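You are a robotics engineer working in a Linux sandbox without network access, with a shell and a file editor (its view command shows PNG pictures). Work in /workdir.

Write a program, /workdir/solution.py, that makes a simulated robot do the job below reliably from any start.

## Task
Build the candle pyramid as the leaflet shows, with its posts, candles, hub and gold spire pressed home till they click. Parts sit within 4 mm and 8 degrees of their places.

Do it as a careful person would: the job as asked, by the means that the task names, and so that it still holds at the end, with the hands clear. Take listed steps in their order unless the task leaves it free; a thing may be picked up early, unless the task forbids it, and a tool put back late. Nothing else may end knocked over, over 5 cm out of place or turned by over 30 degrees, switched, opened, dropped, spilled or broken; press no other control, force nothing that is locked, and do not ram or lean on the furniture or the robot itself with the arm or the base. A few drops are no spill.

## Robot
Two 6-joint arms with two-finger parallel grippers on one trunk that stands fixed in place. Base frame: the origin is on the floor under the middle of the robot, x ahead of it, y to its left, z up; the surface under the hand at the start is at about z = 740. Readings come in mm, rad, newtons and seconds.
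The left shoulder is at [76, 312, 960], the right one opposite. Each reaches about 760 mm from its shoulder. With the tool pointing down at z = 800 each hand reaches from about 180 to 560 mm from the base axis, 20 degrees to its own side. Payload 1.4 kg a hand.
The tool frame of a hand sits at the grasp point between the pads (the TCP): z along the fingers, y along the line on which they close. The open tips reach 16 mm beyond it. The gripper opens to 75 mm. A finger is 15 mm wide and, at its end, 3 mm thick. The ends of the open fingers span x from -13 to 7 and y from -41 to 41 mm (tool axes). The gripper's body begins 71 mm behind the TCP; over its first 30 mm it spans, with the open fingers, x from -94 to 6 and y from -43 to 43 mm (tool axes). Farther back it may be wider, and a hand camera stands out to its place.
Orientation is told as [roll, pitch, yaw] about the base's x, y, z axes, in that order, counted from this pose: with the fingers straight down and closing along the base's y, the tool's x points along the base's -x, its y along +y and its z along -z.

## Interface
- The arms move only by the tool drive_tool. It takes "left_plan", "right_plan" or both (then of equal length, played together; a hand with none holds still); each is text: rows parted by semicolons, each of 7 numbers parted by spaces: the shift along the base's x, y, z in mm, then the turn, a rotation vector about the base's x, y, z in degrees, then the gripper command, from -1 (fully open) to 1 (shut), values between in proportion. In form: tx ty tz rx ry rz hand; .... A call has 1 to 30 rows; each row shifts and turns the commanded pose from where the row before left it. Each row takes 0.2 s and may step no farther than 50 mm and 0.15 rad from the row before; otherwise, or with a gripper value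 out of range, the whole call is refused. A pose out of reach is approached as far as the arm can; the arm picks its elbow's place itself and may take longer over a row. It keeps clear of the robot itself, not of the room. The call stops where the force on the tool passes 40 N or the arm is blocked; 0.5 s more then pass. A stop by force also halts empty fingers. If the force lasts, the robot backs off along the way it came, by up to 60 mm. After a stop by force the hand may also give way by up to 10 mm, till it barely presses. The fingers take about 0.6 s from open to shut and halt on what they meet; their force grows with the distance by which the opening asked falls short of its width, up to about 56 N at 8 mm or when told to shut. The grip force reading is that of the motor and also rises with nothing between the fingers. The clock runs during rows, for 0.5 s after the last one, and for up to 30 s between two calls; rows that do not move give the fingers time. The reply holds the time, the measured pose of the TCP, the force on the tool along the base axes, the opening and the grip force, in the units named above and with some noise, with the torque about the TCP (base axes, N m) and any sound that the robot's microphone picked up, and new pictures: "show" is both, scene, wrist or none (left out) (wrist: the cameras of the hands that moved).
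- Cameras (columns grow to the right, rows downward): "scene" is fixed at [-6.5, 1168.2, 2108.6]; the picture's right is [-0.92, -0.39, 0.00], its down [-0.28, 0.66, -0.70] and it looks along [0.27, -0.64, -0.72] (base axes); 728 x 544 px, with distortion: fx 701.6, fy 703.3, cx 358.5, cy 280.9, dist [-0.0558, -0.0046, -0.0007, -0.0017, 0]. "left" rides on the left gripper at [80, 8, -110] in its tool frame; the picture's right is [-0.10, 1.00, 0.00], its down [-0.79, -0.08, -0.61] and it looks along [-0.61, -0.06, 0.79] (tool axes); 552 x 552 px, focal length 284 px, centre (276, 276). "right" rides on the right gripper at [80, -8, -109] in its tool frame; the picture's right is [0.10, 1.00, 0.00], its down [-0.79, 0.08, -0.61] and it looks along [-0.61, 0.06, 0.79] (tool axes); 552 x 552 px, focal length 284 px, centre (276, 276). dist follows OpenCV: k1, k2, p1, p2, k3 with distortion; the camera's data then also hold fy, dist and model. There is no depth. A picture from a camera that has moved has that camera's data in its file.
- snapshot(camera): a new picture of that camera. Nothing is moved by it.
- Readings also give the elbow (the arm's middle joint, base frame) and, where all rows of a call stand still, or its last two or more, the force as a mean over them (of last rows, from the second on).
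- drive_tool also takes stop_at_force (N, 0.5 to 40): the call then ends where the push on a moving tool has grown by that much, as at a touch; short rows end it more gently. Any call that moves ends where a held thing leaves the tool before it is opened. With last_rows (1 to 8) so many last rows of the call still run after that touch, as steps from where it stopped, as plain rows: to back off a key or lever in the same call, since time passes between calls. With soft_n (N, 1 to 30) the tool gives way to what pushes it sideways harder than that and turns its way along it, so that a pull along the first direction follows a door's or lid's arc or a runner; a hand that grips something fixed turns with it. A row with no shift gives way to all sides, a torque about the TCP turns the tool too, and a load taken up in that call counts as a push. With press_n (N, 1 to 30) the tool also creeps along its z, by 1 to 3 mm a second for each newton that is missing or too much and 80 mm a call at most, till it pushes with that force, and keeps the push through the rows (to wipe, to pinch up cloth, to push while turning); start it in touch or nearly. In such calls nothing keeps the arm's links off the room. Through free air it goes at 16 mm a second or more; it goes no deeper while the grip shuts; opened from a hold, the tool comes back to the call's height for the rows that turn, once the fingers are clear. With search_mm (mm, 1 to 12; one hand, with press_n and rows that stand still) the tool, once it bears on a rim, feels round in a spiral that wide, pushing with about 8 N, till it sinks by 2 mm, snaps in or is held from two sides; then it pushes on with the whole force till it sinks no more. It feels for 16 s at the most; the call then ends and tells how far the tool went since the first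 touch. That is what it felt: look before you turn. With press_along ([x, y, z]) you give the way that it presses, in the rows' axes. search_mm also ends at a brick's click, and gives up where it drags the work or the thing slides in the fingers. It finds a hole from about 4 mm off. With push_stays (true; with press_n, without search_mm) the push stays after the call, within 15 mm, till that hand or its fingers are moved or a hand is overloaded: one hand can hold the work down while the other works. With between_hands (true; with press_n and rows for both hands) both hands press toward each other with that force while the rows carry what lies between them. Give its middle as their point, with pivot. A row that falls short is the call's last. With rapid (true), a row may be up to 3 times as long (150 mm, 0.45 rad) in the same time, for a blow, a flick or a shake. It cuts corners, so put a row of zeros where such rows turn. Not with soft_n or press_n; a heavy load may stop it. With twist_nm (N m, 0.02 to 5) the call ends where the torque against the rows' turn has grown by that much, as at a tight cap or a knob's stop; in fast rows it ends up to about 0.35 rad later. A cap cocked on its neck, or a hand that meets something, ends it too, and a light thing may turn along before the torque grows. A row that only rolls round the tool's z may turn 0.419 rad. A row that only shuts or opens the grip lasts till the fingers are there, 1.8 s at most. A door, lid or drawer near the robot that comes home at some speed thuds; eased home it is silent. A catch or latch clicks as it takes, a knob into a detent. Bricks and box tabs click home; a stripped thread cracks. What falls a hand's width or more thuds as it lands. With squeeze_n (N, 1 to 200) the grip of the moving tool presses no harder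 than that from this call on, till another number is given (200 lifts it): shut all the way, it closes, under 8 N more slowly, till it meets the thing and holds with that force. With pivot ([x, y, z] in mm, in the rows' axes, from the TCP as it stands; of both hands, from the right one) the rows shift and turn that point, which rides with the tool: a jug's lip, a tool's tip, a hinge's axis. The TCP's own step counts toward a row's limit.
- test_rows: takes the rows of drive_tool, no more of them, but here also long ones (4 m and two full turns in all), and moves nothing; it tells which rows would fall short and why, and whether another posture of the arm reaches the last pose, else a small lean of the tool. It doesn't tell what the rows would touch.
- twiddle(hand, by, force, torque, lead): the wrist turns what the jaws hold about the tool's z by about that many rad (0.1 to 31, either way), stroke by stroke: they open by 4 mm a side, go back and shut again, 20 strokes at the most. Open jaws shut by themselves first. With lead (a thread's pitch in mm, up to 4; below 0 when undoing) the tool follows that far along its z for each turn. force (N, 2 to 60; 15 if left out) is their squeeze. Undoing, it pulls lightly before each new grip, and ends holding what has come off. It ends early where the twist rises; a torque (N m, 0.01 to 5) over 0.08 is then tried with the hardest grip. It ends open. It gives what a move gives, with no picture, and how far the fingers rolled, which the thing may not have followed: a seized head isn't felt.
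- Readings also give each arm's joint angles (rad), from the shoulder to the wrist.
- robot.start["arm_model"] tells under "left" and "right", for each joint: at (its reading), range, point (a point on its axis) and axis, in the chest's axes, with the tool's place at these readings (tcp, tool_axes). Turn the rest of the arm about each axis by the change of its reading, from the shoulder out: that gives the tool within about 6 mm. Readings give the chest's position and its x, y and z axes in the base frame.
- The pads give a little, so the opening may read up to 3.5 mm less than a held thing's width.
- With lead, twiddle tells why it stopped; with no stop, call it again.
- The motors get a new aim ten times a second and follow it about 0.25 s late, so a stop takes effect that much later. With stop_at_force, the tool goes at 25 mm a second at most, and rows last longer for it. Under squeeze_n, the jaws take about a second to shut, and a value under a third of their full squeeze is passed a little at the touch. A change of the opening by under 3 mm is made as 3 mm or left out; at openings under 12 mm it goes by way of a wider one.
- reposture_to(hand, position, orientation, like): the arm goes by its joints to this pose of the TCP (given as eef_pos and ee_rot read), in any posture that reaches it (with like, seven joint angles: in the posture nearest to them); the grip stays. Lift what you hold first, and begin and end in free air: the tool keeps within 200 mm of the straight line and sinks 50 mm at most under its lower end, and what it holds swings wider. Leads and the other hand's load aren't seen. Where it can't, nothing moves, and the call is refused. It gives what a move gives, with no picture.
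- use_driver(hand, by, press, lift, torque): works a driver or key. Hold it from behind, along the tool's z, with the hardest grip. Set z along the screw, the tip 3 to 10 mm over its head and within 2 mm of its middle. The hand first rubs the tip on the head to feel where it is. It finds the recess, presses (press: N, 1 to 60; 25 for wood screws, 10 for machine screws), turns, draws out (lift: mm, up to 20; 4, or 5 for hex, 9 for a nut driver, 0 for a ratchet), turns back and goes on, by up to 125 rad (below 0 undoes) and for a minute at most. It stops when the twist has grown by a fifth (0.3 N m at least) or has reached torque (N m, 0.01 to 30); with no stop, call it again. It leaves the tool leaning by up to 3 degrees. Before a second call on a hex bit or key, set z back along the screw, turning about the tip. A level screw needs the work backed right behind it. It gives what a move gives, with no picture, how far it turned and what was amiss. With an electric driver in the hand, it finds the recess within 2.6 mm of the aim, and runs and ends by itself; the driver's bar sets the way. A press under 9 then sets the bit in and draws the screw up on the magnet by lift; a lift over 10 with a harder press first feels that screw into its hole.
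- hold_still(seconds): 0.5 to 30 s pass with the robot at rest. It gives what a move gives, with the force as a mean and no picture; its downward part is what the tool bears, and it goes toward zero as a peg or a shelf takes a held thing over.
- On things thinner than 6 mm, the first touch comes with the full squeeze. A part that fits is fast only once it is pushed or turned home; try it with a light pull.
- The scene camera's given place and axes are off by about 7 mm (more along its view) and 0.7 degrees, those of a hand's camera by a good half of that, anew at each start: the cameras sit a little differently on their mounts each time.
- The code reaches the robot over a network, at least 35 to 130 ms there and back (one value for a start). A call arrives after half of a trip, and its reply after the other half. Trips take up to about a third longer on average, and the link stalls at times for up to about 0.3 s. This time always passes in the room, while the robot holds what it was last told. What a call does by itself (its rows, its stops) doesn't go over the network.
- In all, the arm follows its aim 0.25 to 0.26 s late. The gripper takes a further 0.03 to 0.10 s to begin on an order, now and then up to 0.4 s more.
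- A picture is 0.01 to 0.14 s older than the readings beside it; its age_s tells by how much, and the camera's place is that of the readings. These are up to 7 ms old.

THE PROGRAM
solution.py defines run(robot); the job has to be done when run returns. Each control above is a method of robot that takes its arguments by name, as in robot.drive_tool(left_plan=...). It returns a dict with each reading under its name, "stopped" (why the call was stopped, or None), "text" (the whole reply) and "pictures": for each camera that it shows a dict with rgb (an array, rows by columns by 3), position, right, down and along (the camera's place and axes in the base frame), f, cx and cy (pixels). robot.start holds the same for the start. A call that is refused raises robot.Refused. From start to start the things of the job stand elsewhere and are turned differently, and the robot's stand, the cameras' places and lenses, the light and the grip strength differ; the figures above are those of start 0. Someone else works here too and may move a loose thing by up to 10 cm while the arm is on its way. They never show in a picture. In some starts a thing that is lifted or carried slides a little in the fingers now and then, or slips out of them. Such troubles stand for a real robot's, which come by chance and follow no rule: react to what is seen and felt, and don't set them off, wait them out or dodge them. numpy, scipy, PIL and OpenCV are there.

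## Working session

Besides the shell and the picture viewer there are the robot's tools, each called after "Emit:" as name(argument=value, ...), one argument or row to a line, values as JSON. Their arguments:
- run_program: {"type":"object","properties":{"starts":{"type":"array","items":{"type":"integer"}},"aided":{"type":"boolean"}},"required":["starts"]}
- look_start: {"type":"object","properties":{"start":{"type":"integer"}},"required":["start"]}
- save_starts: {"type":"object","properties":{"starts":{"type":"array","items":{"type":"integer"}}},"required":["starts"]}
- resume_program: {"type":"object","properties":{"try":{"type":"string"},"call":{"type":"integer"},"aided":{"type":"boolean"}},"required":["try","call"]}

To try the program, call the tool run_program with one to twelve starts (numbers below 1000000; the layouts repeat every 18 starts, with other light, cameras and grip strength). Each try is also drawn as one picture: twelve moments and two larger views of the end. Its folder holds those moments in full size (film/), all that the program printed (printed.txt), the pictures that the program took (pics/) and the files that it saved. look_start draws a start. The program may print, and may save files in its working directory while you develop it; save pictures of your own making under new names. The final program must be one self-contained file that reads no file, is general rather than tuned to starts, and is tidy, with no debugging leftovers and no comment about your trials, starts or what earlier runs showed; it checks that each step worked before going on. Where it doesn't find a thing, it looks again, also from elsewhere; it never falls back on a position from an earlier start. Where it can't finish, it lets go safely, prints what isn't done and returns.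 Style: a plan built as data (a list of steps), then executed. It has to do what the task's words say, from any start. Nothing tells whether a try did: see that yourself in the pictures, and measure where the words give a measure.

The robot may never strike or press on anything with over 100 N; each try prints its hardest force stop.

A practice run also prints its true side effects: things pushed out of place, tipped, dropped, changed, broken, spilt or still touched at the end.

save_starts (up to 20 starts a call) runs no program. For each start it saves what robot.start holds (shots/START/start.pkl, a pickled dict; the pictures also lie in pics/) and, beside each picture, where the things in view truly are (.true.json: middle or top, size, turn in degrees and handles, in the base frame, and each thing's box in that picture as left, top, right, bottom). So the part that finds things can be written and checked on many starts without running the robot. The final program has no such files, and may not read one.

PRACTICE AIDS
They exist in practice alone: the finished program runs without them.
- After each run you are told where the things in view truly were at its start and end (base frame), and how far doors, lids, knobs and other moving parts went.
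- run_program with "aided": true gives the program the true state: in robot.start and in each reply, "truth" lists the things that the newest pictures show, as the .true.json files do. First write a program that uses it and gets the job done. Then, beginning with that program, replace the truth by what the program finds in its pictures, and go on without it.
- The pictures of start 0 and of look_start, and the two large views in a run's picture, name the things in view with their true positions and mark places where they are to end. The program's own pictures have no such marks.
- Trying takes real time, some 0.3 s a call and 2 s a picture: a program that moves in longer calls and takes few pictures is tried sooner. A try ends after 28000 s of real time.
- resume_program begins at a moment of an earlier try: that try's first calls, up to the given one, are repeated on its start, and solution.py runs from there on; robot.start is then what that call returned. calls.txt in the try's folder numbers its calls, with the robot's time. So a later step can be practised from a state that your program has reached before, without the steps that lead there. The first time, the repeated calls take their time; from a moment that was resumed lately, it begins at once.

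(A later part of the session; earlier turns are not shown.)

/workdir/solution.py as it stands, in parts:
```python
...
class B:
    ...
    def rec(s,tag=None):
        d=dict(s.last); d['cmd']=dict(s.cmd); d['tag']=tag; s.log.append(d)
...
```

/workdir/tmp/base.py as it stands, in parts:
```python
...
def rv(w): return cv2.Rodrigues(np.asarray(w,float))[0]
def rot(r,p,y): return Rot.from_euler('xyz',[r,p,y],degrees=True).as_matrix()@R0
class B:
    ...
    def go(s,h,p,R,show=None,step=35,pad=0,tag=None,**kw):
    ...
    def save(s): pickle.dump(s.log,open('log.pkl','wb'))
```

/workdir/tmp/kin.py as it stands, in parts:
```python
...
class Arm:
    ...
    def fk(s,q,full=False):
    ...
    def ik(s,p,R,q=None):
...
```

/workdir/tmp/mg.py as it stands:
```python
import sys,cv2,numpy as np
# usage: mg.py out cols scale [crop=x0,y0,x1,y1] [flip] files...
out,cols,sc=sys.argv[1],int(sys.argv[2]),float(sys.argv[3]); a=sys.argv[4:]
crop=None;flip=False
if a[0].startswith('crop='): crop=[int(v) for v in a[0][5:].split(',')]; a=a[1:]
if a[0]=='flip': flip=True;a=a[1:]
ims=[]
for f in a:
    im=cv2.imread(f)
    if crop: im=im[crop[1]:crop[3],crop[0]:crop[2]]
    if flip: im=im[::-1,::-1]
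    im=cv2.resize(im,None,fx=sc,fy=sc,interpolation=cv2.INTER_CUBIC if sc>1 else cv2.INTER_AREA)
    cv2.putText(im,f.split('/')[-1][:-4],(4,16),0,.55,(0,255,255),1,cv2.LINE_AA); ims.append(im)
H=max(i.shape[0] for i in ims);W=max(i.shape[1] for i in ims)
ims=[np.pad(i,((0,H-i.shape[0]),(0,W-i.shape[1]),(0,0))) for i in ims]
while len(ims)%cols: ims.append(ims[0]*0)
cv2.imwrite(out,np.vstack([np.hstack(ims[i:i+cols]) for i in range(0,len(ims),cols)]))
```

```bash
cd /workdir; cat > tmp/an1.py <<'E'
import sys; sys.path.insert(0,'tmp')
from kin import *
for run in ('004_start2','004_start6'):
  L=pickle.load(open(f'runs/{run}/log.pkl','rb')); a=Arm(L[0]['arm_model']['right'])
  pq=None
  E=[];D=[]
  for i,l in enumerate(L[1:]):
    qc=a.ik(*l['cmd']['right'])[0]
    q=np.array(l['right_joint angles'])[[0,1,3,4,5,6]]
    if pq is not None:
        E.append(q-qc);D.append(np.r_[qc-pc,q-pq])
        if run[-1]=='2' and (i<30 or i>=108): print(i,'dqc',' '.join('%4.0f'%v for v in (qc-pc)*1e3),' dq',' '.join('%4.0f'%v for v in (q-pq)*1e3),' e',' '.join('%4.0f'%v for v in (q-qc)*1e3),(a.fk(q)[0]-l['right_eef_pos']).round(1))
    pq=q;pc=qc
  E=np.array(E)*1e3;D=np.array(D)*1e3
  for j in range(6):
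    o=[]
    for sl in (slice(0,82),slice(82,None)):
      for sg in (1,-1):
        m=D[sl,6+j]*sg>1.5; e=E[sl,j][m]; o.append('%6.1f+-%.1f (%d)'%(e.mean(),e.std(),m.sum()) if m.sum() else '-')
    print(j,o)
E
python3 tmp/an1.py
```

```text
1 dqc  732  499 -195 -574  105  180  dq  736  482 -171 -583   97  197  e   -6  -12   16    4   -9    7 [-0.1 -0.5 -0.8]
2 dqc    0    0    0    0    0    0  dq    0    0    0    0    0    0  e   -6  -12   16    4   -9    7 [-0.1 -0.5 -0.8]
3 dqc    0    0    0    0    0    0  dq    0    0   -2    0    0    0  e   -6  -12   14    4   -9    7 [ 0.2 -0.2 -0.2]
4 dqc    0    0    0    0    0    0  dq    0    0    0    0    0    0  e   -6  -12   14    4   -9    7 [ 0.2 -0.3 -0.2]
5 dqc    0    0    0    0    0    0  dq    2    0    0    0    0    0  e   -4  -12   14    4   -9    7 [-0.5  0.3 -0.4]
6 dqc    0    0    0    0    0    0  dq    0    0   -2    0    0    0  e   -4  -12   12    4   -9    7 [-0.   0.5  0.3]
7 dqc    0    2    6   -8    0   -0  dq    0    1    0   -7    0    0  e   -4  -13    6    5   -9    7 [0.1 0.3 0.4]
8 dqc    0    2    6   -8    0   -0  dq    0    2    2   -9    0    0  e   -4  -13    2    3   -9    7 [-0.   0.2 -0.2]
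9 dqc    0    2    6   -8    0   -0  dq    0    4    0   -5    0    0  e   -4  -11   -3    6   -9    7 [-0.4  0.4 -0.6]
10 dqc    0    2    6   -8    0   -0  dq    0    0    2   -7    0    0  e   -4  -13   -7    7   -9    7 [-0.1  0.4 -0.3]
11 dqc   -0    2    5   -8    0   -0  dq    0    1    7   -9    2    0  e   -4  -14   -5    5   -7    7 [ 0.4 -0.3  0.3]
12 dqc   -0    2    5   -8   -0   -0  dq    0    0    9   -9    0    0  e   -4  -16   -2    4   -7    7 [-0.2 -0.5 -0.2]
13 dqc   -0    2    5   -8   -0   -0  dq    2    6    1   -7    0    0  e   -2  -13   -6    4   -7    7 [-0.1  0.5 -0.1]
14 dqc   -0    2    5   -8   -0   -0  dq   -2    0    7   -7   -2    0  e   -4  -15   -4    5   -9    7 [0.5 0.1 0.5]
15 dqc    0   -2   -5    8    0    0  dq    2    0    0    0    2    0  e   -2  -13    1   -3   -7    7 [0.3 0.5 0.4]
16 dqc    0   -2   -5    8    0    0  dq   -2    0    0    0   -2    0  e   -4  -10    6  -10   -9    7 [0.5 0.  0.4]
17 dqc    0   -2   -5    8    0    0  dq    0    0    0    4    0    0  e   -4   -8   12  -14   -9    7 [ 0.1  0.  -0.2]
18 dqc    0   -2   -5    8   -0    0  dq    0    0    0    5    0    0  e   -4   -6   17  -16   -9    7 [-0.4  0.3 -0.3]
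19 dqc   -0   -2   -6    8   -0    0  dq    2    0  -12   11    6    0  e   -2   -4   11  -13   -3    7 [0.  0.3 0.3]
20 dqc   -0   -2   -6    8   -0    0  dq    0    0   -5    7    0    0  e   -2   -2   11  -14   -3    7 [-0.  -0.2 -0.5]
21 dqc   -0   -2   -6    8   -0    0  dq    0    0   -4    5    0    0  e   -2    0   13  -16   -3    7 [ 0.3  0.  -0. ]
22 dqc   -0   -2   -6    8   -0    0  dq    0    0   -5    9    0    0  e   -2    2   14  -15   -3    7 [ 0.   0.  -0.1]
23 dqc   -0   -2   -6    8   -0    0  dq    0    0   -5    6    0    0  e   -2    4   15  -17   -3    7 [ 0.2  0.1 -0.2]
24 dqc   -0   -2   -6    8   -0    0  dq    0    0   -9   11    0    0  e   -2    6   11  -13   -3    7 [ 0.4 -0.1  0.2]
25 dqc   -0   -2   -6    8   -0    0  dq    0    0   -5    9    0    0  e   -2    7   12  -12   -3    7 [-0.   0.2 -0.5]
26 dqc   -0   -2   -6    8   -0    0  dq    0    0   -5    7    0    0  e   -2    9   13  -12   -3    7 [-0.2  0.1 -0.5]
27 dqc   -0   -2   -6    8   -0    0  dq    0    0   -2    3    0    0  e   -2   11   17  -17   -3    7 [-0.2  0.  -0.5]
28 dqc   -0   -2   -6    8   -0    0  dq    0   -2   -7    9    0    0  e   -2   10   16  -16   -3    7 [0.3 0.1 0.4]
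29 dqc   -0   -2   -6    8   -0    0  dq    0    2   -7    9    0    0  e   -2   14   15  -14   -3    7 [ 0.1 -0.1 -0.5]
108 dqc  -23 -209  287 -134   72   18  dq  -12 -208  285 -140   63    7  e    4   25  -21    7   -4   -5 [-0.1  0.3  0.1]
109 dqc  -25  150 -467  349  261   46  dq  -26  117 -437  330  255   42  e    3   -8    9  -12  -10   -8 [ 0.   0.1 -0.2]
110 dqc  121  -15   67  -92 -110  -19  dq  115   -2   41  -69  -89   -5  e   -3    5  -17   11   12    6 [-0.2  0.1 -0.5]
111 dqc -161   73   41 -100 -182   50  dq -153   61   49 -105 -182   35  e    6   -7   -9    6   12   -9 [-0.2  0.1 -0.4]
112 dqc   24  204 -521  556  -95 -138  dq   12  198 -494  534 -101 -121  e   -6  -13   18  -16    6    8 [-0.   0.3 -0.6]
113 dqc  -23 -150  425 -373  209  146  dq  -14 -116  391 -344  195  131  e    3   21  -16   13   -8   -7 [-0.5  0.6 -0.3]
114 dqc  151 -158  180 -203   57   10  dq  146 -158  185 -211   61   16  e   -2   21  -12    5   -4   -1 [0.  0.1 0.1]
115 dqc -195 -145   76   18 -224 -167  dq -186 -144   75    0 -207 -154  e    8   22  -13  -13   13   12 [-0.5  0.5  0.1]
116 dqc  154  376 -415  275  401  233  dq  143  341 -386  270  382  210  e   -3  -13   16  -18   -6  -11 [-0.2  0.8 -0.2]
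117 dqc   24 -193  102   12  -71 -127  dq   22 -154   70   20  -56 -105  e   -5   26  -15   -9    9   11 [-0.2  0.2 -0.3]
118 dqc  -64 -121  542 -563 -184   37  dq  -57 -120  546 -557 -183   16  e    2   27  -11   -3   11  -11 [ 0.1  0.  -0.1]
119 dqc  -45  299 -846  833    8   46  dq  -44  258 -813  813   -4   50  e    3  -14   22  -23   -2   -6 [ 0.3 -0.1  0.2]
120 dqc   27 -388  580 -335   65    2  dq   16 -361  548 -307   56    2  e   -8   13  -10    5  -11   -6 [-0.3 -0.2 -0.6]
121 dqc  -37  208 -201    2 -120 -181  dq  -26  185 -178   -7  -99 -166  e    3  -10   12   -4   10    9 [-0.6  0.1 -0.4]
122 dqc   38  -52  239 -173 -143  -25  dq   29  -23  213 -161 -143  -24  e   -6   20  -13    8   10   10 [ 0.2 -0.   0.1]
0 ['  -2.1+-1.8 (25)', '   1.7+-3.3 (20)', '  -3.7+-2.8 (18)', '   4.4+-2.7 (21)']
1 ['  -7.1+-6.8 (15)', '  14.1+-6.9 (15)', ' -11.0+-3.6 (22)', '  19.8+-5.7 (18)']
2 ['  -6.6+-5.3 (32)', '  13.1+-2.6 (23)', ' -11.0+-7.3 (19)', '  12.9+-6.5 (21)']
3 [' -14.6+-1.6 (14)', '   5.4+-2.2 (25)', ' -12.4+-5.8 (19)', '   4.3+-6.6 (20)']
4 ['  -4.5+-3.1 (14)', '   5.2+-7.4 (11)', '  -7.1+-3.5 (15)', '   9.2+-4.7 (25)']
5 ['  -3.0+-6.3 (11)', '   7.3+-3.7 (12)', '  -8.1+-3.0 (19)', '   7.9+-3.0 (21)']
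0 ['  -2.2+-1.5 (18)', '   4.3+-3.2 (17)', '  -3.7+-2.1 (19)', '   4.5+-1.8 (21)']
1 ['  -9.9+-4.8 (14)', '  14.7+-5.2 (14)', ' -11.5+-2.5 (21)', '  17.3+-1.3 (16)']
2 ['  -9.8+-2.0 (29)', '  12.5+-1.5 (23)', '  -9.1+-3.1 (19)', '  13.6+-4.1 (21)']
3 [' -12.3+-3.3 (15)', '  11.3+-2.9 (24)', ' -15.4+-4.6 (19)', '   5.9+-5.9 (21)']
4 ['  -4.3+-3.0 (16)', '   4.1+-8.2 (11)', '  -8.3+-2.7 (16)', '  10.7+-4.2 (23)']
5 ['  -5.4+-3.9 (11)', '   6.0+-0.8 (14)', '  -4.8+-2.4 (19)', '   6.2+-3.1 (21)']
```

```bash
cd /workdir; cat > tmp/loc.py <<'E'
import pickle,numpy as np,cv2,sys
def ray(c,u,v):
    K=np.array([[c['f'],0,c['cx']],[0,c.get('fy',c['f']),c['cy']],[0,0,1.]])
    x,y=cv2.undistortPoints(np.array([[[u,v]]],float),K,np.array(c.get('dist',np.zeros(5)),float))[0,0]
    return x*np.array(c['right'])+y*np.array(c['down'])+np.array(c['along'])
def hit(c,u,v,z):
    d=ray(c,u,v); return np.array(c['position'])+d*(z-c['position'][2])/d[2]
if __name__=='__main__':
  for s,pts in ((2,[(511,705-544,762),(461,689-544,752),(364,786-544,758),(255,772-544,740),(399,674-544,740),(188,659-544,1000)]),(6,[(596,337,762),(569,329,752),(411,288,758),(391,203,740),(562,237,740),(415,84,1000)]),(8,[(610,835-544,762),(591,801-544,752),(420,837-544,758)])):
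    c=pickle.load(open(f'shots/{s}/start.pkl','rb'))['pictures']['scene']
    print(s,[hit(c,*p).round() for p in pts])
  for s in range(18):
    p=pickle.load(open(f'shots/{s}/start.pkl','rb'))['pictures']
    print(s,[(round(p[k]['f'],1),p[k]['cx'],p[k]['cy'],p[k].get('dist') if k!='scene' else '') for k in p])
E
python3 tmp/loc.py
```

```text
2 [array([ 507., -469.,  762.]), array([ 606., -396.,  752.]), array([505., -70., 758.]), array([665., 123., 740.]), array([ 721., -294.,  740.]), array([ 810.,  139., 1000.])]
6 [array([ 505., -489.,  762.]), array([ 503., -429.,  752.]), array([459., -58., 758.]), array([647.,  61., 740.]), array([ 719., -357.,  740.]), array([ 797.,   82., 1000.])]
8 [array([ 573., -476.,  762.]), array([ 640., -429.,  752.]), array([476., -88., 758.])]
0 [(701.6, 358.5, 280.9, ''), (283.8, 276.0, 276.0, None), (283.8, 276.0, 276.0, None)]
1 [(590.9, 358.5, 280.9, ''), (283.8, 276.0, 276.0, None), (283.8, 276.0, 276.0, None)]
2 [(531.0, 358.5, 280.9, ''), (283.8, 276.0, 276.0, None), (283.8, 276.0, 276.0, None)]
3 [(414.5, 358.5, 280.9, ''), (283.8, 276.0, 276.0, None), (283.8, 276.0, 276.0, None)]
4 [(701.6, 358.5, 280.9, ''), (283.8, 276.0, 276.0, None), (283.8, 276.0, 276.0, None)]
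5 [(523.7, 358.5, 280.9, ''), (283.8, 276.0, 276.0, None), (283.8, 276.0, 276.0, None)]
6 [(496.9, 358.5, 280.9, ''), (283.8, 276.0, 276.0, None), (283.8, 276.0, 276.0, None)]
7 [(436.7, 358.5, 280.9, ''), (283.8, 276.0, 276.0, None), (283.8, 276.0, 276.0, None)]
8 [(547.9, 358.5, 280.9, ''), (283.8, 276.0, 276.0, None), (283.8, 276.0, 276.0, None)]
9 [(449.6, 358.5, 280.9, ''), (283.8, 276.0, 276.0, None), (283.8, 276.0, 276.0, None)]
10 [(482.0, 358.5, 280.9, ''), (283.8, 276.0, 276.0, None), (283.8, 276.0, 276.0, None)]
11 [(584.8, 358.5, 280.9, ''), (283.8, 276.0, 276.0, None), (283.8, 276.0, 276.0, None)]
12 [(475.3, 358.5, 280.9, ''), (283.8, 276.0, 276.0, None), (283.8, 276.0, 276.0, None)]
13 [(416.1, 358.5, 280.9, ''), (283.8, 276.0, 276.0, None), (283.8, 276.0, 276.0, None)]
14 [(540.3, 358.5, 280.9, ''), (283.8, 276.0, 276.0, None), (283.8, 276.0, 276.0, None)]
15 [(543.6, 358.5, 280.9, ''), (283.8, 276.0, 276.0, None), (283.8, 276.0, 276.0, None)]
16 [(451.9, 358.5, 280.9, ''), (283.8, 276.0, 276.0, None), (283.8, 276.0, 276.0, None)]
17 [(701.6, 358.5, 280.9, ''), (283.8, 276.0, 276.0, None), (283.8, 276.0, 276.0, None)]
```

View /workdir/runs/003_start2/film.png

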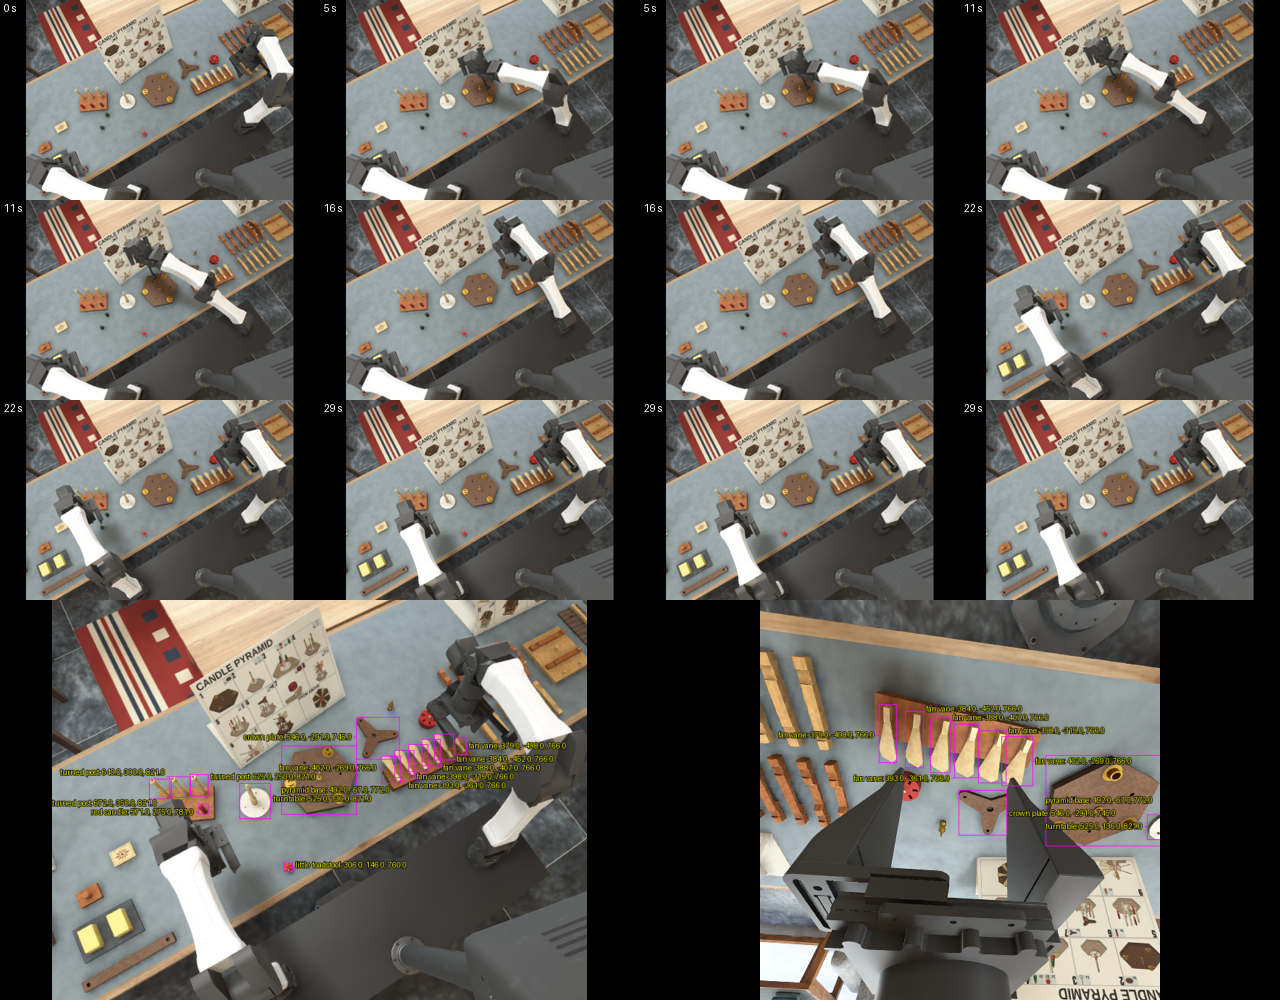

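```bash
cd /workdir; cat >> tmp/base.py <<'E'
class Arm:
    def __init__(s,m,chest=(0,0,960)):
        k=[0,1,3,4,5,6]
        s.at=np.array(m['at'])[k]; s.rng=np.array(m['range'])[k]; s.pt=np.array(m['point'])[k]+chest
        s.ax=np.array(m['axis'])[k]; s.ax/=np.linalg.norm(s.ax,axis=1)[:,None]
        s.tcp=np.array(m['tcp'])+chest; s.R=Rot.from_matrix(np.array(m['tool_axes']).T).as_matrix()
    def fk(s,q,full=False):
        R=np.eye(3);t=np.zeros(3);P=[];A=[]
        for i in range(6):
            P.append(R@s.pt[i]+t);A.append(R@s.ax[i])
            Ri=rv(s.ax[i]*(q[i]-s.at[i])); t=t+R@(s.pt[i]-Ri@s.pt[i]); R=R@Ri
        p=R@s.tcp+t
        if full:
            P=np.array(P);A=np.array(A)
            return p,R@s.R,np.vstack([np.cross(A,p-P).T,A.T]),P,A
        return p,R@s.R
    def ik(s,p,R,q=None):
        q=s.at.copy() if q is None else q.copy()
        for it in range(60):
            pp,RR,J,_,_=s.fk(q,True)
            e=np.r_[p-pp,200*cv2.Rodrigues(R@RR.T)[0].ravel()]
            if np.linalg.norm(e)<.01:break
            J[3:]*=200
            d=np.linalg.solve(J.T@J+25*np.eye(6),J.T@e); d*=min(1,.4/np.abs(d).max()); q=q+d
            q[2]=np.clip(q[2],0.0,3.0)
        return q,np.linalg.norm(e),min((q-s.rng[:,0]).min(),(s.rng[:,1]-q).min())
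    def ok(s,p,R):
        q,e,m=s.ik(np.array(p,float),R); return e<.5 and m>.06
def view(h,t,dist,elev,az,off,roll=0):
    e,a=np.radians([elev,az]); c=np.array(t)-dist*np.array([np.cos(e)*np.cos(a),np.cos(e)*np.sin(a),-np.sin(e)])
    R=rot(roll,-(52.3-(elev-off)),az)
    return c-R@[80,8 if h=='left' else -8,-110],R,c
import builtins
_f=open('out.txt','w')
def print(*a): builtins.print(*a,file=_f,flush=True)
E
cat tmp/base.py > solution.py; cat >> solution.py <<'E'
def run(robot):
    b=B(robot); A={h:Arm(robot.start['arm_model'][h]) for h in b.g}
    T=robot.start['truth']; base=np.array(T[0]['centre'])
    key=int(base[0]); rng=np.random.default_rng(key)
    extra={492:[[507,-469],[606,-396]],468:[[505,-489],[503,-429]],476:[[573,-476],[640,-429]]}.get(key)
    def goto(h,p,R,tag,high=1040):
        p0,R0_=b.cmd[h]
        if high:
            def up(p,R):
                for z in range(high,900,-20):
                    if A[h].ok([p[0],p[1],z],R): return np.array([p[0],p[1],max(z,p[2])])
                return p
            b.go(h,up(p0,R0_),R0_); b.go(h,up(p,R),R)
        b.go(h,p,R,pad=2,show='wrist',tag=tag)
    home={'left':[300,420,1040],'right':[300,-420,1040]}
    for h in b.g: b.go(h,home[h],rot(0,-35,0))
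    if extra:
        T=T+[dict(name='hub',centre=[*extra[0],752],size=[54,54,34]),dict(name='spire',centre=[*extra[1],760],size=[16,16,40])]
        seen={}
        for h in b.g:
          for t in T:
            c=np.array(t['centre']); n=t['name']
            if (c[1]>0)!=(h=='left'): continue
            seen[n]=seen.get(n,0)+1
            if seen[n]>1 and not (n=='fan vane' and seen[n]==6): continue
            az0=np.degrees(np.arctan2(c[1]-(300 if h=='left' else -300),c[0]-60))
            d0={'turntable':170,'turned post':150,'pyramid base':170,'crown plate':130}.get(n,95)
            for elev,offs in ((15,(20,30)),(50,(20,10))):
                got=0
                for da in (0,-30,30,-55,55):
                    for off in offs:
                        p,R,cam=view(h,c,d0,elev,az0+da,off)
                        bad=not A[h].ok(p,R) or cam[2]<780 or p[0]>660
                        for o in T:
                            for pt,cl in ((cam,40),(p,45),((p+cam)/2+[0,0,40],50)):
                                if np.hypot(*(pt[:2]-o['centre'][:2]))<cl+max(o['size'][:2])/2 and pt[2]<740+o['size'][2]+cl*.7+10: bad=True
                        if not bad:
                            goto(h,p,R,(n,elev,da)); got+=1; break
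                    if got>=2: break
          goto(h,home[h],rot(0,-35,0),'home')
        for h,o,s in (('left','right',1),):
            b.go(o,[430,-150,950],rot(0,0,0))
            p,R,_=view(h,[430,-150,1010],300,5,-80,15); goto(h,p,R,'hand')
            b.g[o]=1; b.go(o,[430,-150,950],rot(0,0,90),pad=4)
            b.go(h,p,R,show='wrist',tag='hand')
            b.go(o,[430,-150,950],rot(0,0,-80),pad=4)
            b.g[h]=1
            b.go(h,p,R,pad=4,show='wrist',tag='hand')
    else:
        for h in b.g:
            n=0
            az0=np.degrees(np.arctan2(base[1]-(300 if h=='left' else -300),base[0]-60))
            while n<30:
                p,R,cam=view(h,base+[0,0,-14]+np.r_[rng.uniform(-40,40,2),0],rng.uniform(150,330),rng.uniform(30,72),az0+rng.uniform(-45,45),rng.uniform(12,24),rng.uniform(-15,15))
                if A[h].ok(p,R) and 1060>p[2]>(945 if p[1]>0 else 870) and p[0]<620:
                    goto(h,p,R,'cal',high=0); n+=1
                    if n%10==0:
                        for k in range(4):
                            p=p+rng.uniform(-8,8,3); goto(h,p,R,'small',high=0)
            goto(h,home[h],rot(0,-35,0),'home')
    b.save()
E
```

```text
(no output)
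```

Emit:
run_program(
  starts=[2,6,8,1,11,15],
  aided=true,
)

```text
start 2: the program ran to its end; ended at 66 s after 34 calls; force stops 0; side effects: none; picture: runs/005_start2/film.png
truly, at the start (base frame, mm): pyramid base middle [492.0, -67.0, 772.0], turned -79.0 degrees; turntable middle [525.0, 136.0, 821.0], turned -64.0 degrees; little fir middle [456.0, 335.0, 767.0], turned -94.0 degrees; little fir middle [509.0, 276.0, 767.0], turned -64.0 degrees; little toadstool middle [306.0, 146.0, 760.0], turned -76.0 degrees; crown plate middle [546.0, -291.0, 745.0], turned -84.0 degrees; fan vane middle [402.0, -269.0, 766.0], turned -6.0 degrees; fan vane middle [398.0, -315.0, 766.0], turned -6.0 degrees; fan vane middle [393.0, -361.0, 766.0], turned -6.0 degrees; fan vane middle [388.0, -407.0, 766.0], turned -6.0 degrees; fan vane middle [384.0, -452.0, 766.0], turned -6.0 degrees; fan vane middle [379.0, -498.0, 766.0], turned -6.0 degrees; turned post middle [672.0, 350.0, 821.0], turned -115.0 degrees; red candle middle [617.0, 375.0, 781.0], turned -115.0 degrees; turned post middle [649.0, 300.0, 821.0], turned -115.0 degrees; red candle middle [594.0, 325.0, 781.0], turned -115.0 degrees
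truly, at the end (base frame, mm): pyramid base middle [492.0, -67.0, 772.0], turned -79.0 degrees; turntable middle [525.0, 136.0, 821.0], turned -64.0 degrees; little fir middle [456.0, 335.0, 767.0], turned -94.0 degrees; little fir middle [509.0, 276.0, 767.0], turned -64.0 degrees; little toadstool middle [306.0, 146.0, 760.0], turned -76.0 degrees; crown plate middle [546.0, -291.0, 745.0], turned -84.0 degrees; fan vane middle [402.0, -269.0, 766.0], turned -6.0 degrees; fan vane middle [398.0, -315.0, 766.0], turned -6.0 degrees; fan vane middle [393.0, -361.0, 766.0], turned -6.0 degrees; fan vane middle [388.0, -407.0, 766.0], turned -6.0 degrees; fan vane middle [384.0, -452.0, 766.0], turned -6.0 degrees; fan vane middle [379.0, -498.0, 766.0], turned -6.0 degrees; turned post middle [672.0, 350.0, 821.0], turned -115.0 degrees; red candle middle [617.0, 375.0, 781.0], turned -115.0 degrees; turned post middle [649.0, 300.0, 821.0], turned -115.0 degrees; red candle middle [594.0, 325.0, 781.0], turned -115.0 degrees

start 6: the program ran to its end; ended at 70 s after 34 calls; force stops 0; side effects: none; picture: runs/005_start6/film.png
truly, at the start (base frame, mm): pyramid base middle [468.0, -52.0, 772.0], turned -94.0 degrees; turntable middle [548.0, 168.0, 821.0], turned -90.0 degrees; little fir middle [475.0, 330.0, 767.0], turned -91.0 degrees; little fir middle [431.0, 268.0, 767.0], turned -90.0 degrees; little toadstool middle [443.0, 167.0, 760.0], turned -125.0 degrees; crown plate middle [556.0, -275.0, 745.0], turned -81.0 degrees; fan vane middle [384.0, -200.0, 766.0], turned 2.0 degrees; fan vane middle [386.0, -246.0, 766.0], turned 2.0 degrees; fan vane middle [388.0, -292.0, 766.0], turned 2.0 degrees; fan vane middle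 [390.0, -338.0, 766.0], turned 2.0 degrees; fan vane middle [392.0, -384.0, 766.0], turned 2.0 degrees; fan vane middle [394.0, -430.0, 766.0], turned 2.0 degrees; turned post middle [637.0, 381.0, 821.0], turned -92.0 degrees; red candle middle [577.0, 384.0, 781.0], turned -92.0 degrees; turned post middle [634.0, 326.0, 821.0], turned -92.0 degrees; red candle middle [574.0, 329.0, 781.0], turned -92.0 degrees
truly, at the end (base frame, mm): pyramid base middle [468.0, -52.0, 772.0], turned -94.0 degrees; turntable middle [548.0, 168.0, 821.0], turned -90.0 degrees; little toadstool middle [443.0, 167.0, 760.0], turned -125.0 degrees; crown plate middle [556.0, -275.0, 745.0], turned -81.0 degrees; fan vane middle [384.0, -200.0, 766.0], turned 2.0 degrees; fan vane middle [386.0, -246.0, 766.0], turned 2.0 degrees; fan vane middle [388.0, -292.0, 766.0], turned 2.0 degrees; fan vane middle [390.0, -338.0, 766.0], turned 2.0 degrees; fan vane middle [392.0, -384.0, 766.0], turned 2.0 degrees; fan vane middle [394.0, -430.0, 766.0], turned 2.0 degrees; turned post middle [637.0, 381.0, 821.0], turned -92.0 degrees; red candle middle [577.0, 384.0, 781.0], turned -92.0 degrees; turned post middle [634.0, 326.0, 821.0], turned -92.0 degrees; red candle middle [574.0, 329.0, 781.0], turned -92.0 degrees; turned post middle [632.0, 272.0, 821.0], turned -92.0 degrees; fan hub middle [509.0, -484.0, 756.0], turned -87.0 degrees

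start 8: the program ran to its end; ended at 66 s after 34 calls; force stops 0; side effects: none; picture: runs/005_start8/film.png
truly, at the start (base frame, mm): pyramid base middle [476.0, -102.0, 772.0], turned -77.0 degrees; turntable middle [607.0, 95.0, 821.0], turned -77.0 degrees; little fir middle [432.0, 292.0, 767.0], turned -94.0 degrees; little fir middle [389.0, 166.0, 767.0], turned -106.0 degrees; little toadstool middle [412.0, 62.0, 760.0], turned -81.0 degrees; crown plate middle [647.0, -337.0, 745.0], turned -88.0 degrees; fan vane middle [387.0, -275.0, 766.0], turned 11.0 degrees; fan vane middle [395.0, -321.0, 766.0], turned 11.0 degrees; fan vane middle [404.0, -366.0, 766.0], turned 11.0 degrees; fan vane middle [414.0, -411.0, 766.0], turned 11.0 degrees; fan vane middle [423.0, -456.0, 766.0], turned 11.0 degrees; fan vane middle [432.0, -501.0, 766.0], turned 11.0 degrees; turned post middle [550.0, 362.0, 821.0], turned -64.0 degrees; red candle middle [496.0, 336.0, 781.0], turned -64.0 degrees; turned post middle [574.0, 312.0, 821.0], turned -64.0 degrees; red candle middle [520.0, 286.0, 781.0], turned -64.0 degrees
truly, at the end (base frame, mm): pyramid base middle [476.0, -102.0, 772.0], turned -77.0 degrees; turntable middle [607.0, 95.0, 821.0], turned -77.0 degrees; little fir middle [389.0, 166.0, 767.0], turned -106.0 degrees; crown plate middle [647.0, -337.0, 745.0], turned -88.0 degrees; fan vane middle [387.0, -275.0, 766.0], turned 11.0 degrees; fan vane middle [395.0, -321.0, 766.0], turned 11.0 degrees; fan vane middle [404.0, -366.0, 766.0], turned 11.0 degrees; fan vane middle [414.0, -411.0, 766.0], turned 11.0 degrees; fan vane middle [423.0, -456.0, 766.0], turned 11.0 degrees; fan vane middle [432.0,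 -501.0, 766.0], turned 11.0 degrees; turned post middle [550.0, 362.0, 821.0], turned -64.0 degrees; red candle middle [496.0, 336.0, 781.0], turned -64.0 degrees; turned post middle [574.0, 312.0, 821.0], turned -64.0 degrees; red candle middle [520.0, 286.0, 781.0], turned -64.0 degrees; turned post middle [598.0, 263.0, 821.0], turned -64.0 degrees; fan hub middle [572.0, -499.0, 756.0], turned -90.0 degrees

start 1: the program ran to its end; ended at 168 s after 92 calls; force stops 0; side effects: none; picture: runs/005_start1/film.png
truly, at the start (base frame, mm): pyramid base middle [473.0, -67.0, 772.0], turned -88.0 degrees; turntable middle [550.0, 100.0, 821.0], turned -90.0 degrees; little fir middle [391.0, 284.0, 767.0], turned -56.0 degrees; little fir middle [471.0, 85.0, 767.0], turned -74.0 degrees; little toadstool middle [421.0, 136.0, 760.0], turned -62.0 degrees; crown plate middle [606.0, -307.0, 745.0], turned -84.0 degrees; fan vane middle [380.0, -230.0, 766.0], turned -1.0 degrees; fan vane middle [379.0, -276.0, 766.0], turned -1.0 degrees; fan vane middle [377.0, -322.0, 766.0], turned -1.0 degrees; fan vane middle [376.0, -368.0, 766.0], turned -1.0 degrees; fan vane middle [375.0, -414.0, 766.0], turned -1.0 degrees; fan vane middle [374.0, -460.0, 766.0], turned -1.0 degrees; turned post middle [619.0, 311.0, 821.0], turned -87.0 degrees; red candle middle [559.0, 308.0, 781.0], turned -87.0 degrees; turned post middle [621.0, 256.0, 821.0], turned -87.0 degrees; red candle middle [562.0, 253.0, 781.0], turned -87.0 degrees
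truly, at the end (base frame, mm): pyramid base middle [473.0, -67.0, 772.0], turned -88.0 degrees; turntable middle [550.0, 100.0, 821.0], turned -90.0 degrees; little fir middle [391.0, 284.0, 767.0], turned -56.0 degrees; little fir middle [471.0, 85.0, 767.0], turned -74.0 degrees; little toadstool middle [421.0, 136.0, 760.0], turned -62.0 degrees; crown plate middle [606.0, -307.0, 745.0], turned -84.0 degrees; fan vane middle [380.0, -230.0, 766.0], turned -1.0 degrees; fan vane middle [379.0, -276.0, 766.0], turned -1.0 degrees; fan vane middle [377.0, -322.0, 766.0], turned -1.0 degrees; fan vane middle [376.0, -368.0, 766.0], turned -1.0 degrees; fan vane middle [375.0, -414.0, 766.0], turned -1.0 degrees; fan vane middle [374.0, -460.0, 766.0], turned -1.0 degrees; turned post middle [619.0, 311.0, 821.0], turned -87.0 degrees; red candle middle [559.0, 308.0, 781.0], turned -87.0 degrees; turned post middle [621.0, 256.0, 821.0], turned -87.0 degrees; red candle middle [562.0, 253.0, 781.0], turned -87.0 degrees

start 11: the program ran to its end; ended at 169 s after 92 calls; force stops 0; side effects: none; picture: runs/005_start11/film.png
truly, at the start (base frame, mm): pyramid base middle [501.0, -37.0, 772.0], turned -82.0 degrees; turntable middle [469.0, 172.0, 821.0], turned -99.0 degrees; little fir middle [451.0, 360.0, 767.0], turned -120.0 degrees; little fir middle [463.0, 265.0, 767.0], turned -64.0 degrees; little toadstool middle [332.0, 141.0, 760.0], turned -57.0 degrees; crown plate middle [531.0, -282.0, 745.0], turned -95.0 degrees; fan vane middle [363.0, -258.0, 766.0], turned -10.0 degrees; fan vane middle [355.0, -303.0, 766.0], turned -10.0 degrees; fan vane middle [347.0, -349.0, 766.0], turned -10.0 degrees; fan vane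 middle [339.0, -394.0, 766.0], turned -10.0 degrees; fan vane middle [331.0, -439.0, 766.0], turned -10.0 degrees; fan vane middle [323.0, -484.0, 766.0], turned -10.0 degrees; turned post middle [634.0, 375.0, 821.0], turned -95.0 degrees; red candle middle [574.0, 380.0, 781.0], turned -95.0 degrees; turned post middle [629.0, 320.0, 821.0], turned -95.0 degrees; red candle middle [569.0, 325.0, 781.0], turned -95.0 degrees
truly, at the end (base frame, mm): pyramid base middle [414.0, -85.0, 772.0], turned -82.0 degrees; turntable middle [469.0, 172.0, 821.0], turned -99.0 degrees; little fir middle [451.0, 360.0, 767.0], turned -120.0 degrees; little fir middle [463.0, 265.0, 767.0], turned -64.0 degrees; little toadstool middle [332.0, 141.0, 760.0], turned -57.0 degrees; crown plate middle [531.0, -282.0, 745.0], turned -95.0 degrees; fan vane middle [363.0, -258.0, 766.0], turned -10.0 degrees; fan vane middle [355.0, -303.0, 766.0], turned -10.0 degrees; fan vane middle [347.0, -349.0, 766.0], turned -10.0 degrees; fan vane middle [339.0, -394.0, 766.0], turned -10.0 degrees; fan vane middle [331.0, -439.0, 766.0], turned -10.0 degrees; fan vane middle [323.0, -484.0, 766.0], turned -10.0 degrees; turned post middle [634.0, 375.0, 821.0], turned -95.0 degrees; red candle middle [574.0, 380.0, 781.0], turned -95.0 degrees; turned post middle [629.0, 320.0, 821.0], turned -95.0 degrees; red candle middle [569.0, 325.0, 781.0], turned -95.0 degrees

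start 15: the program ran to its end; ended at 170 s after 92 calls; force stops 0; side effects: none; picture: runs/005_start15/film.png
truly, at the start (base frame, mm): pyramid base middle [490.0, -85.0, 772.0], turned -92.0 degrees; turntable middle [613.0, 101.0, 821.0], turned -72.0 degrees; little fir middle [472.0, 218.0, 767.0], turned -84.0 degrees; little fir middle [365.0, 246.0, 767.0], turned -98.0 degrees; little toadstool middle [352.0, 118.0, 760.0], turned -106.0 degrees; crown plate middle [569.0, -303.0, 745.0], turned -84.0 degrees; fan vane middle [357.0, -278.0, 766.0], turned 4.0 degrees; fan vane middle [359.0, -324.0, 766.0], turned 4.0 degrees; fan vane middle [362.0, -370.0, 766.0], turned 4.0 degrees; fan vane middle [365.0, -416.0, 766.0], turned 4.0 degrees; fan vane middle [368.0, -462.0, 766.0], turned 4.0 degrees; fan vane middle [371.0, -508.0, 766.0], turned 4.0 degrees; turned post middle [615.0, 370.0, 821.0], turned -103.0 degrees; red candle middle [557.0, 384.0, 781.0], turned -103.0 degrees; turned post middle [603.0, 316.0, 821.0], turned -103.0 degrees; red candle middle [544.0, 330.0, 781.0], turned -103.0 degrees
truly, at the end (base frame, mm): pyramid base middle [490.0, -85.0, 772.0], turned -92.0 degrees; turntable middle [613.0, 101.0, 821.0], turned -72.0 degrees; little fir middle [472.0, 218.0, 767.0], turned -84.0 degrees; little fir middle [365.0, 246.0, 767.0], turned -98.0 degrees; little toadstool middle [352.0, 118.0, 760.0], turned -106.0 degrees; crown plate middle [569.0, -303.0, 745.0], turned -84.0 degrees; fan vane middle [357.0, -278.0, 766.0], turned 4.0 degrees; fan vane middle [359.0, -324.0, 766.0], turned 4.0 degrees; fan vane middle [362.0, -370.0, 766.0], turned 4.0 degrees; fan vane middle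 [365.0, -416.0, 766.0], turned 4.0 degrees; fan vane middle [368.0, -462.0, 766.0], turned 4.0 degrees; fan vane middle [371.0, -508.0, 766.0], turned 4.0 degrees; turned post middle [615.0, 370.0, 821.0], turned -103.0 degrees; red candle middle [557.0, 384.0, 781.0], turned -103.0 degrees; turned post middle [603.0, 316.0, 821.0], turned -103.0 degrees; red candle middle [544.0, 330.0, 781.0], turned -103.0 degrees
```

```bash
cd /workdir; cat > tmp/dump.py <<'E'
import pickle,sys,cv2,os
for run in sys.argv[1:]:
    L=pickle.load(open(f'runs/{run}/log.pkl','rb')); os.makedirs(f'tmp/{run}',exist_ok=True)
    for i,l in enumerate(L):
        for k,p in l.get('pictures',{}).items():
            if i: 
                cv2.imwrite(f'tmp/{run}/{i}{k[0]}.png',p['rgb'][:,:,::-1]); 
                if l['tag'] not in('cal','small','home'): print(run,i,k,l['tag'])
E
python3 tmp/dump.py 005_start2 005_start6 005_start8; tail -5 runs/005_start8/out.txt
```

```text
005_start2 8 right ('pyramid base', 15, 0)
005_start2 11 right ('pyramid base', 15, -30)
005_start2 14 right ('fan vane', 15, 0)
005_start2 17 right ('fan vane', 15, -30)
005_start2 20 right ('fan vane', 15, 30)
005_start2 23 right ('fan vane', 15, 55)
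005_start2 30 left hand
005_start2 32 left hand
005_start2 34 left hand
005_start6 8 right ('pyramid base', 15, -30)
005_start6 11 right ('pyramid base', 15, -55)
005_start6 14 right ('fan vane', 15, 30)
005_start6 17 right ('fan vane', 15, 55)
005_start6 20 right ('spire', 50, 0)
005_start6 23 right ('spire', 50, 30)
005_start6 30 left hand
005_start6 32 left hand
005_start6 34 left hand
005_start8 8 right ('pyramid base', 15, 0)
005_start8 11 right ('pyramid base', 15, -30)
005_start8 14 right ('fan vane', 15, 0)
005_start8 17 right ('fan vane', 15, -30)
005_start8 20 right ('fan vane', 15, 30)
005_start8 23 right ('fan vane', 15, 55)
005_start8 30 left hand
005_start8 32 left hand
005_start8 34 left hand
left [ 393.6   10.4 1055.8] err [-5.7  1.7 -1.6] [0.6 0.4 1. ] None [-0.8, 0.7, 0.3] 3.81 
right [ 430 -150  950] err [-0.7 -2.  -5.5] [-0.8  1.1 -0.8] None [1.9, 0.2, 0.1] 4.83 
left [ 393.6   10.4 1055.8] err [-4.8  0.9 -1. ] [0.5 0.3 0.9] None [-1.8, 1.2, -0.3] 3.57 
right [ 430 -150  950] err [-2.5  2.3 -5.3] [-0.5  1.4  0.8] None [1.2, 0.2, 0.8] 7.35 
left [ 393.6   10.4 1055.8] err [-4.9 -0.2 -0.8] [0.3 0.2 0.5] None [-0.3, 0.7, 1.0] 5.1 
```

```bash
cd /workdir/tmp; python3 mg.py a.png 3 1 flip 005_start2/8r.png 005_start2/17r.png 005_start2/23r.png 005_start6/20r.png 005_start2/30l.png 005_start2/32l.png 005_start2/34l.png 005_start6/17r.png 005_start6/23r.png
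```

```text
(no output)
```

View /workdir/tmp/a.png

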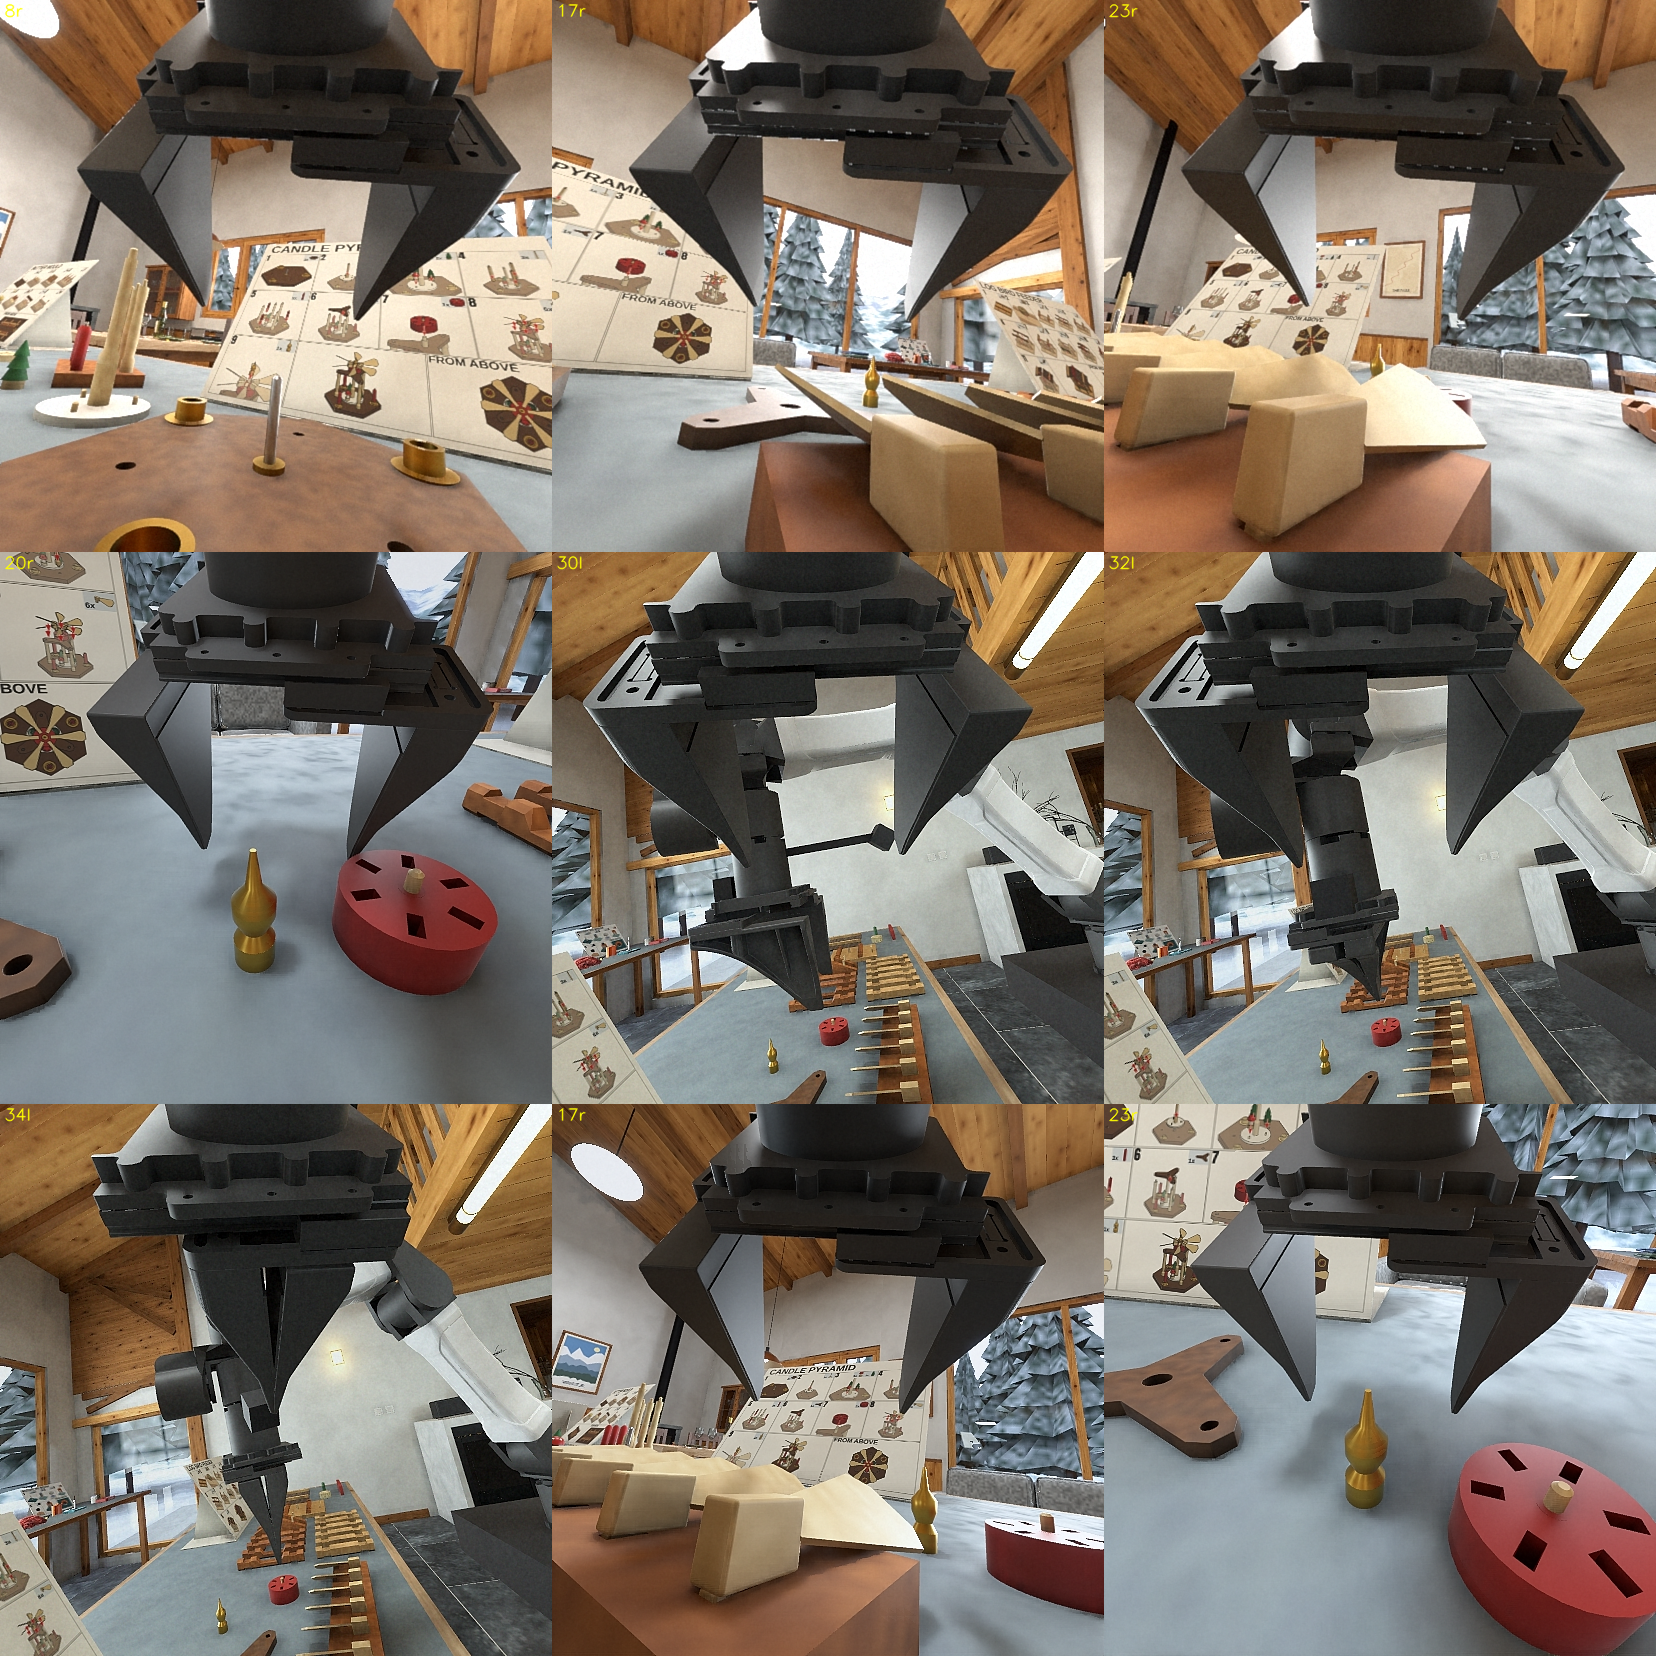

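```bash
cd /workdir; python3 - <<'E'
s=open('solution.py').read()
s=s.replace("((15,(20,30)),(50,(20,10)))","((14,(26,34)),(42,(28,34)),(65,(30,))) ")
s=s.replace("for pt,cl in ((cam,40),(p,45),((p+cam)/2+[0,0,40],50)):","for pt,cl in ((cam,30),(p,45 if o is not t else 12),((p+cam)/2+[0,0,40],30)):")
s=s.replace("+cl*.7+10:","+(25 if o is not t else 0):").replace("if got>=2: break","if got>=(2 if elev<50 else 1): break")
s=s.replace("if seen[n]>1 and not (n=='fan vane' and seen[n]==6): continue","if seen[n]>1 or n=='pyramid base': continue")
s=s.replace("'turntable':170,'turned post':150,","'turntable':200,'turned post':200,'red candle':130,")
s=s.replace("for h,o,s in (('left','right',1),):","for h,o,s in ():").replace("[[505,-489],[503,-429]]","[[509,-484],[507,-424]]").replace("[[573,-476],[640,-429]]","[[572,-499],[638,-452]]")
s=s.replace("def run(robot):","def run(robot):\n    global print")
s=s.replace("    b.save()","""    for h,y in (('left',300),('right',-300)):
        b.go(h,[350,y,1000],rot(0,-10,0))
    for g in (-1,-.5,0,.5,.8,1):
        b.last=robot.drive_tool(left_plan=';'.join(['0 0 0 0 0 0 %f'%g]*5),right_plan=';'.join(['0 0 0 0 0 0 %f'%g]*5),show='wrist'); b.rec(('grip',g))
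    b.save()""")
open('solution.py','w').write(s)
E
python3 tmp/dump.py 005_start1 005_start11 005_start15; cd tmp;  python3 mg.py a.png 4 .7 flip 005_start1/{5,8,11,14,17,20,23,26}l.png 005_start1/{50,53,56,59}r.png
```

```text
(no output)
```

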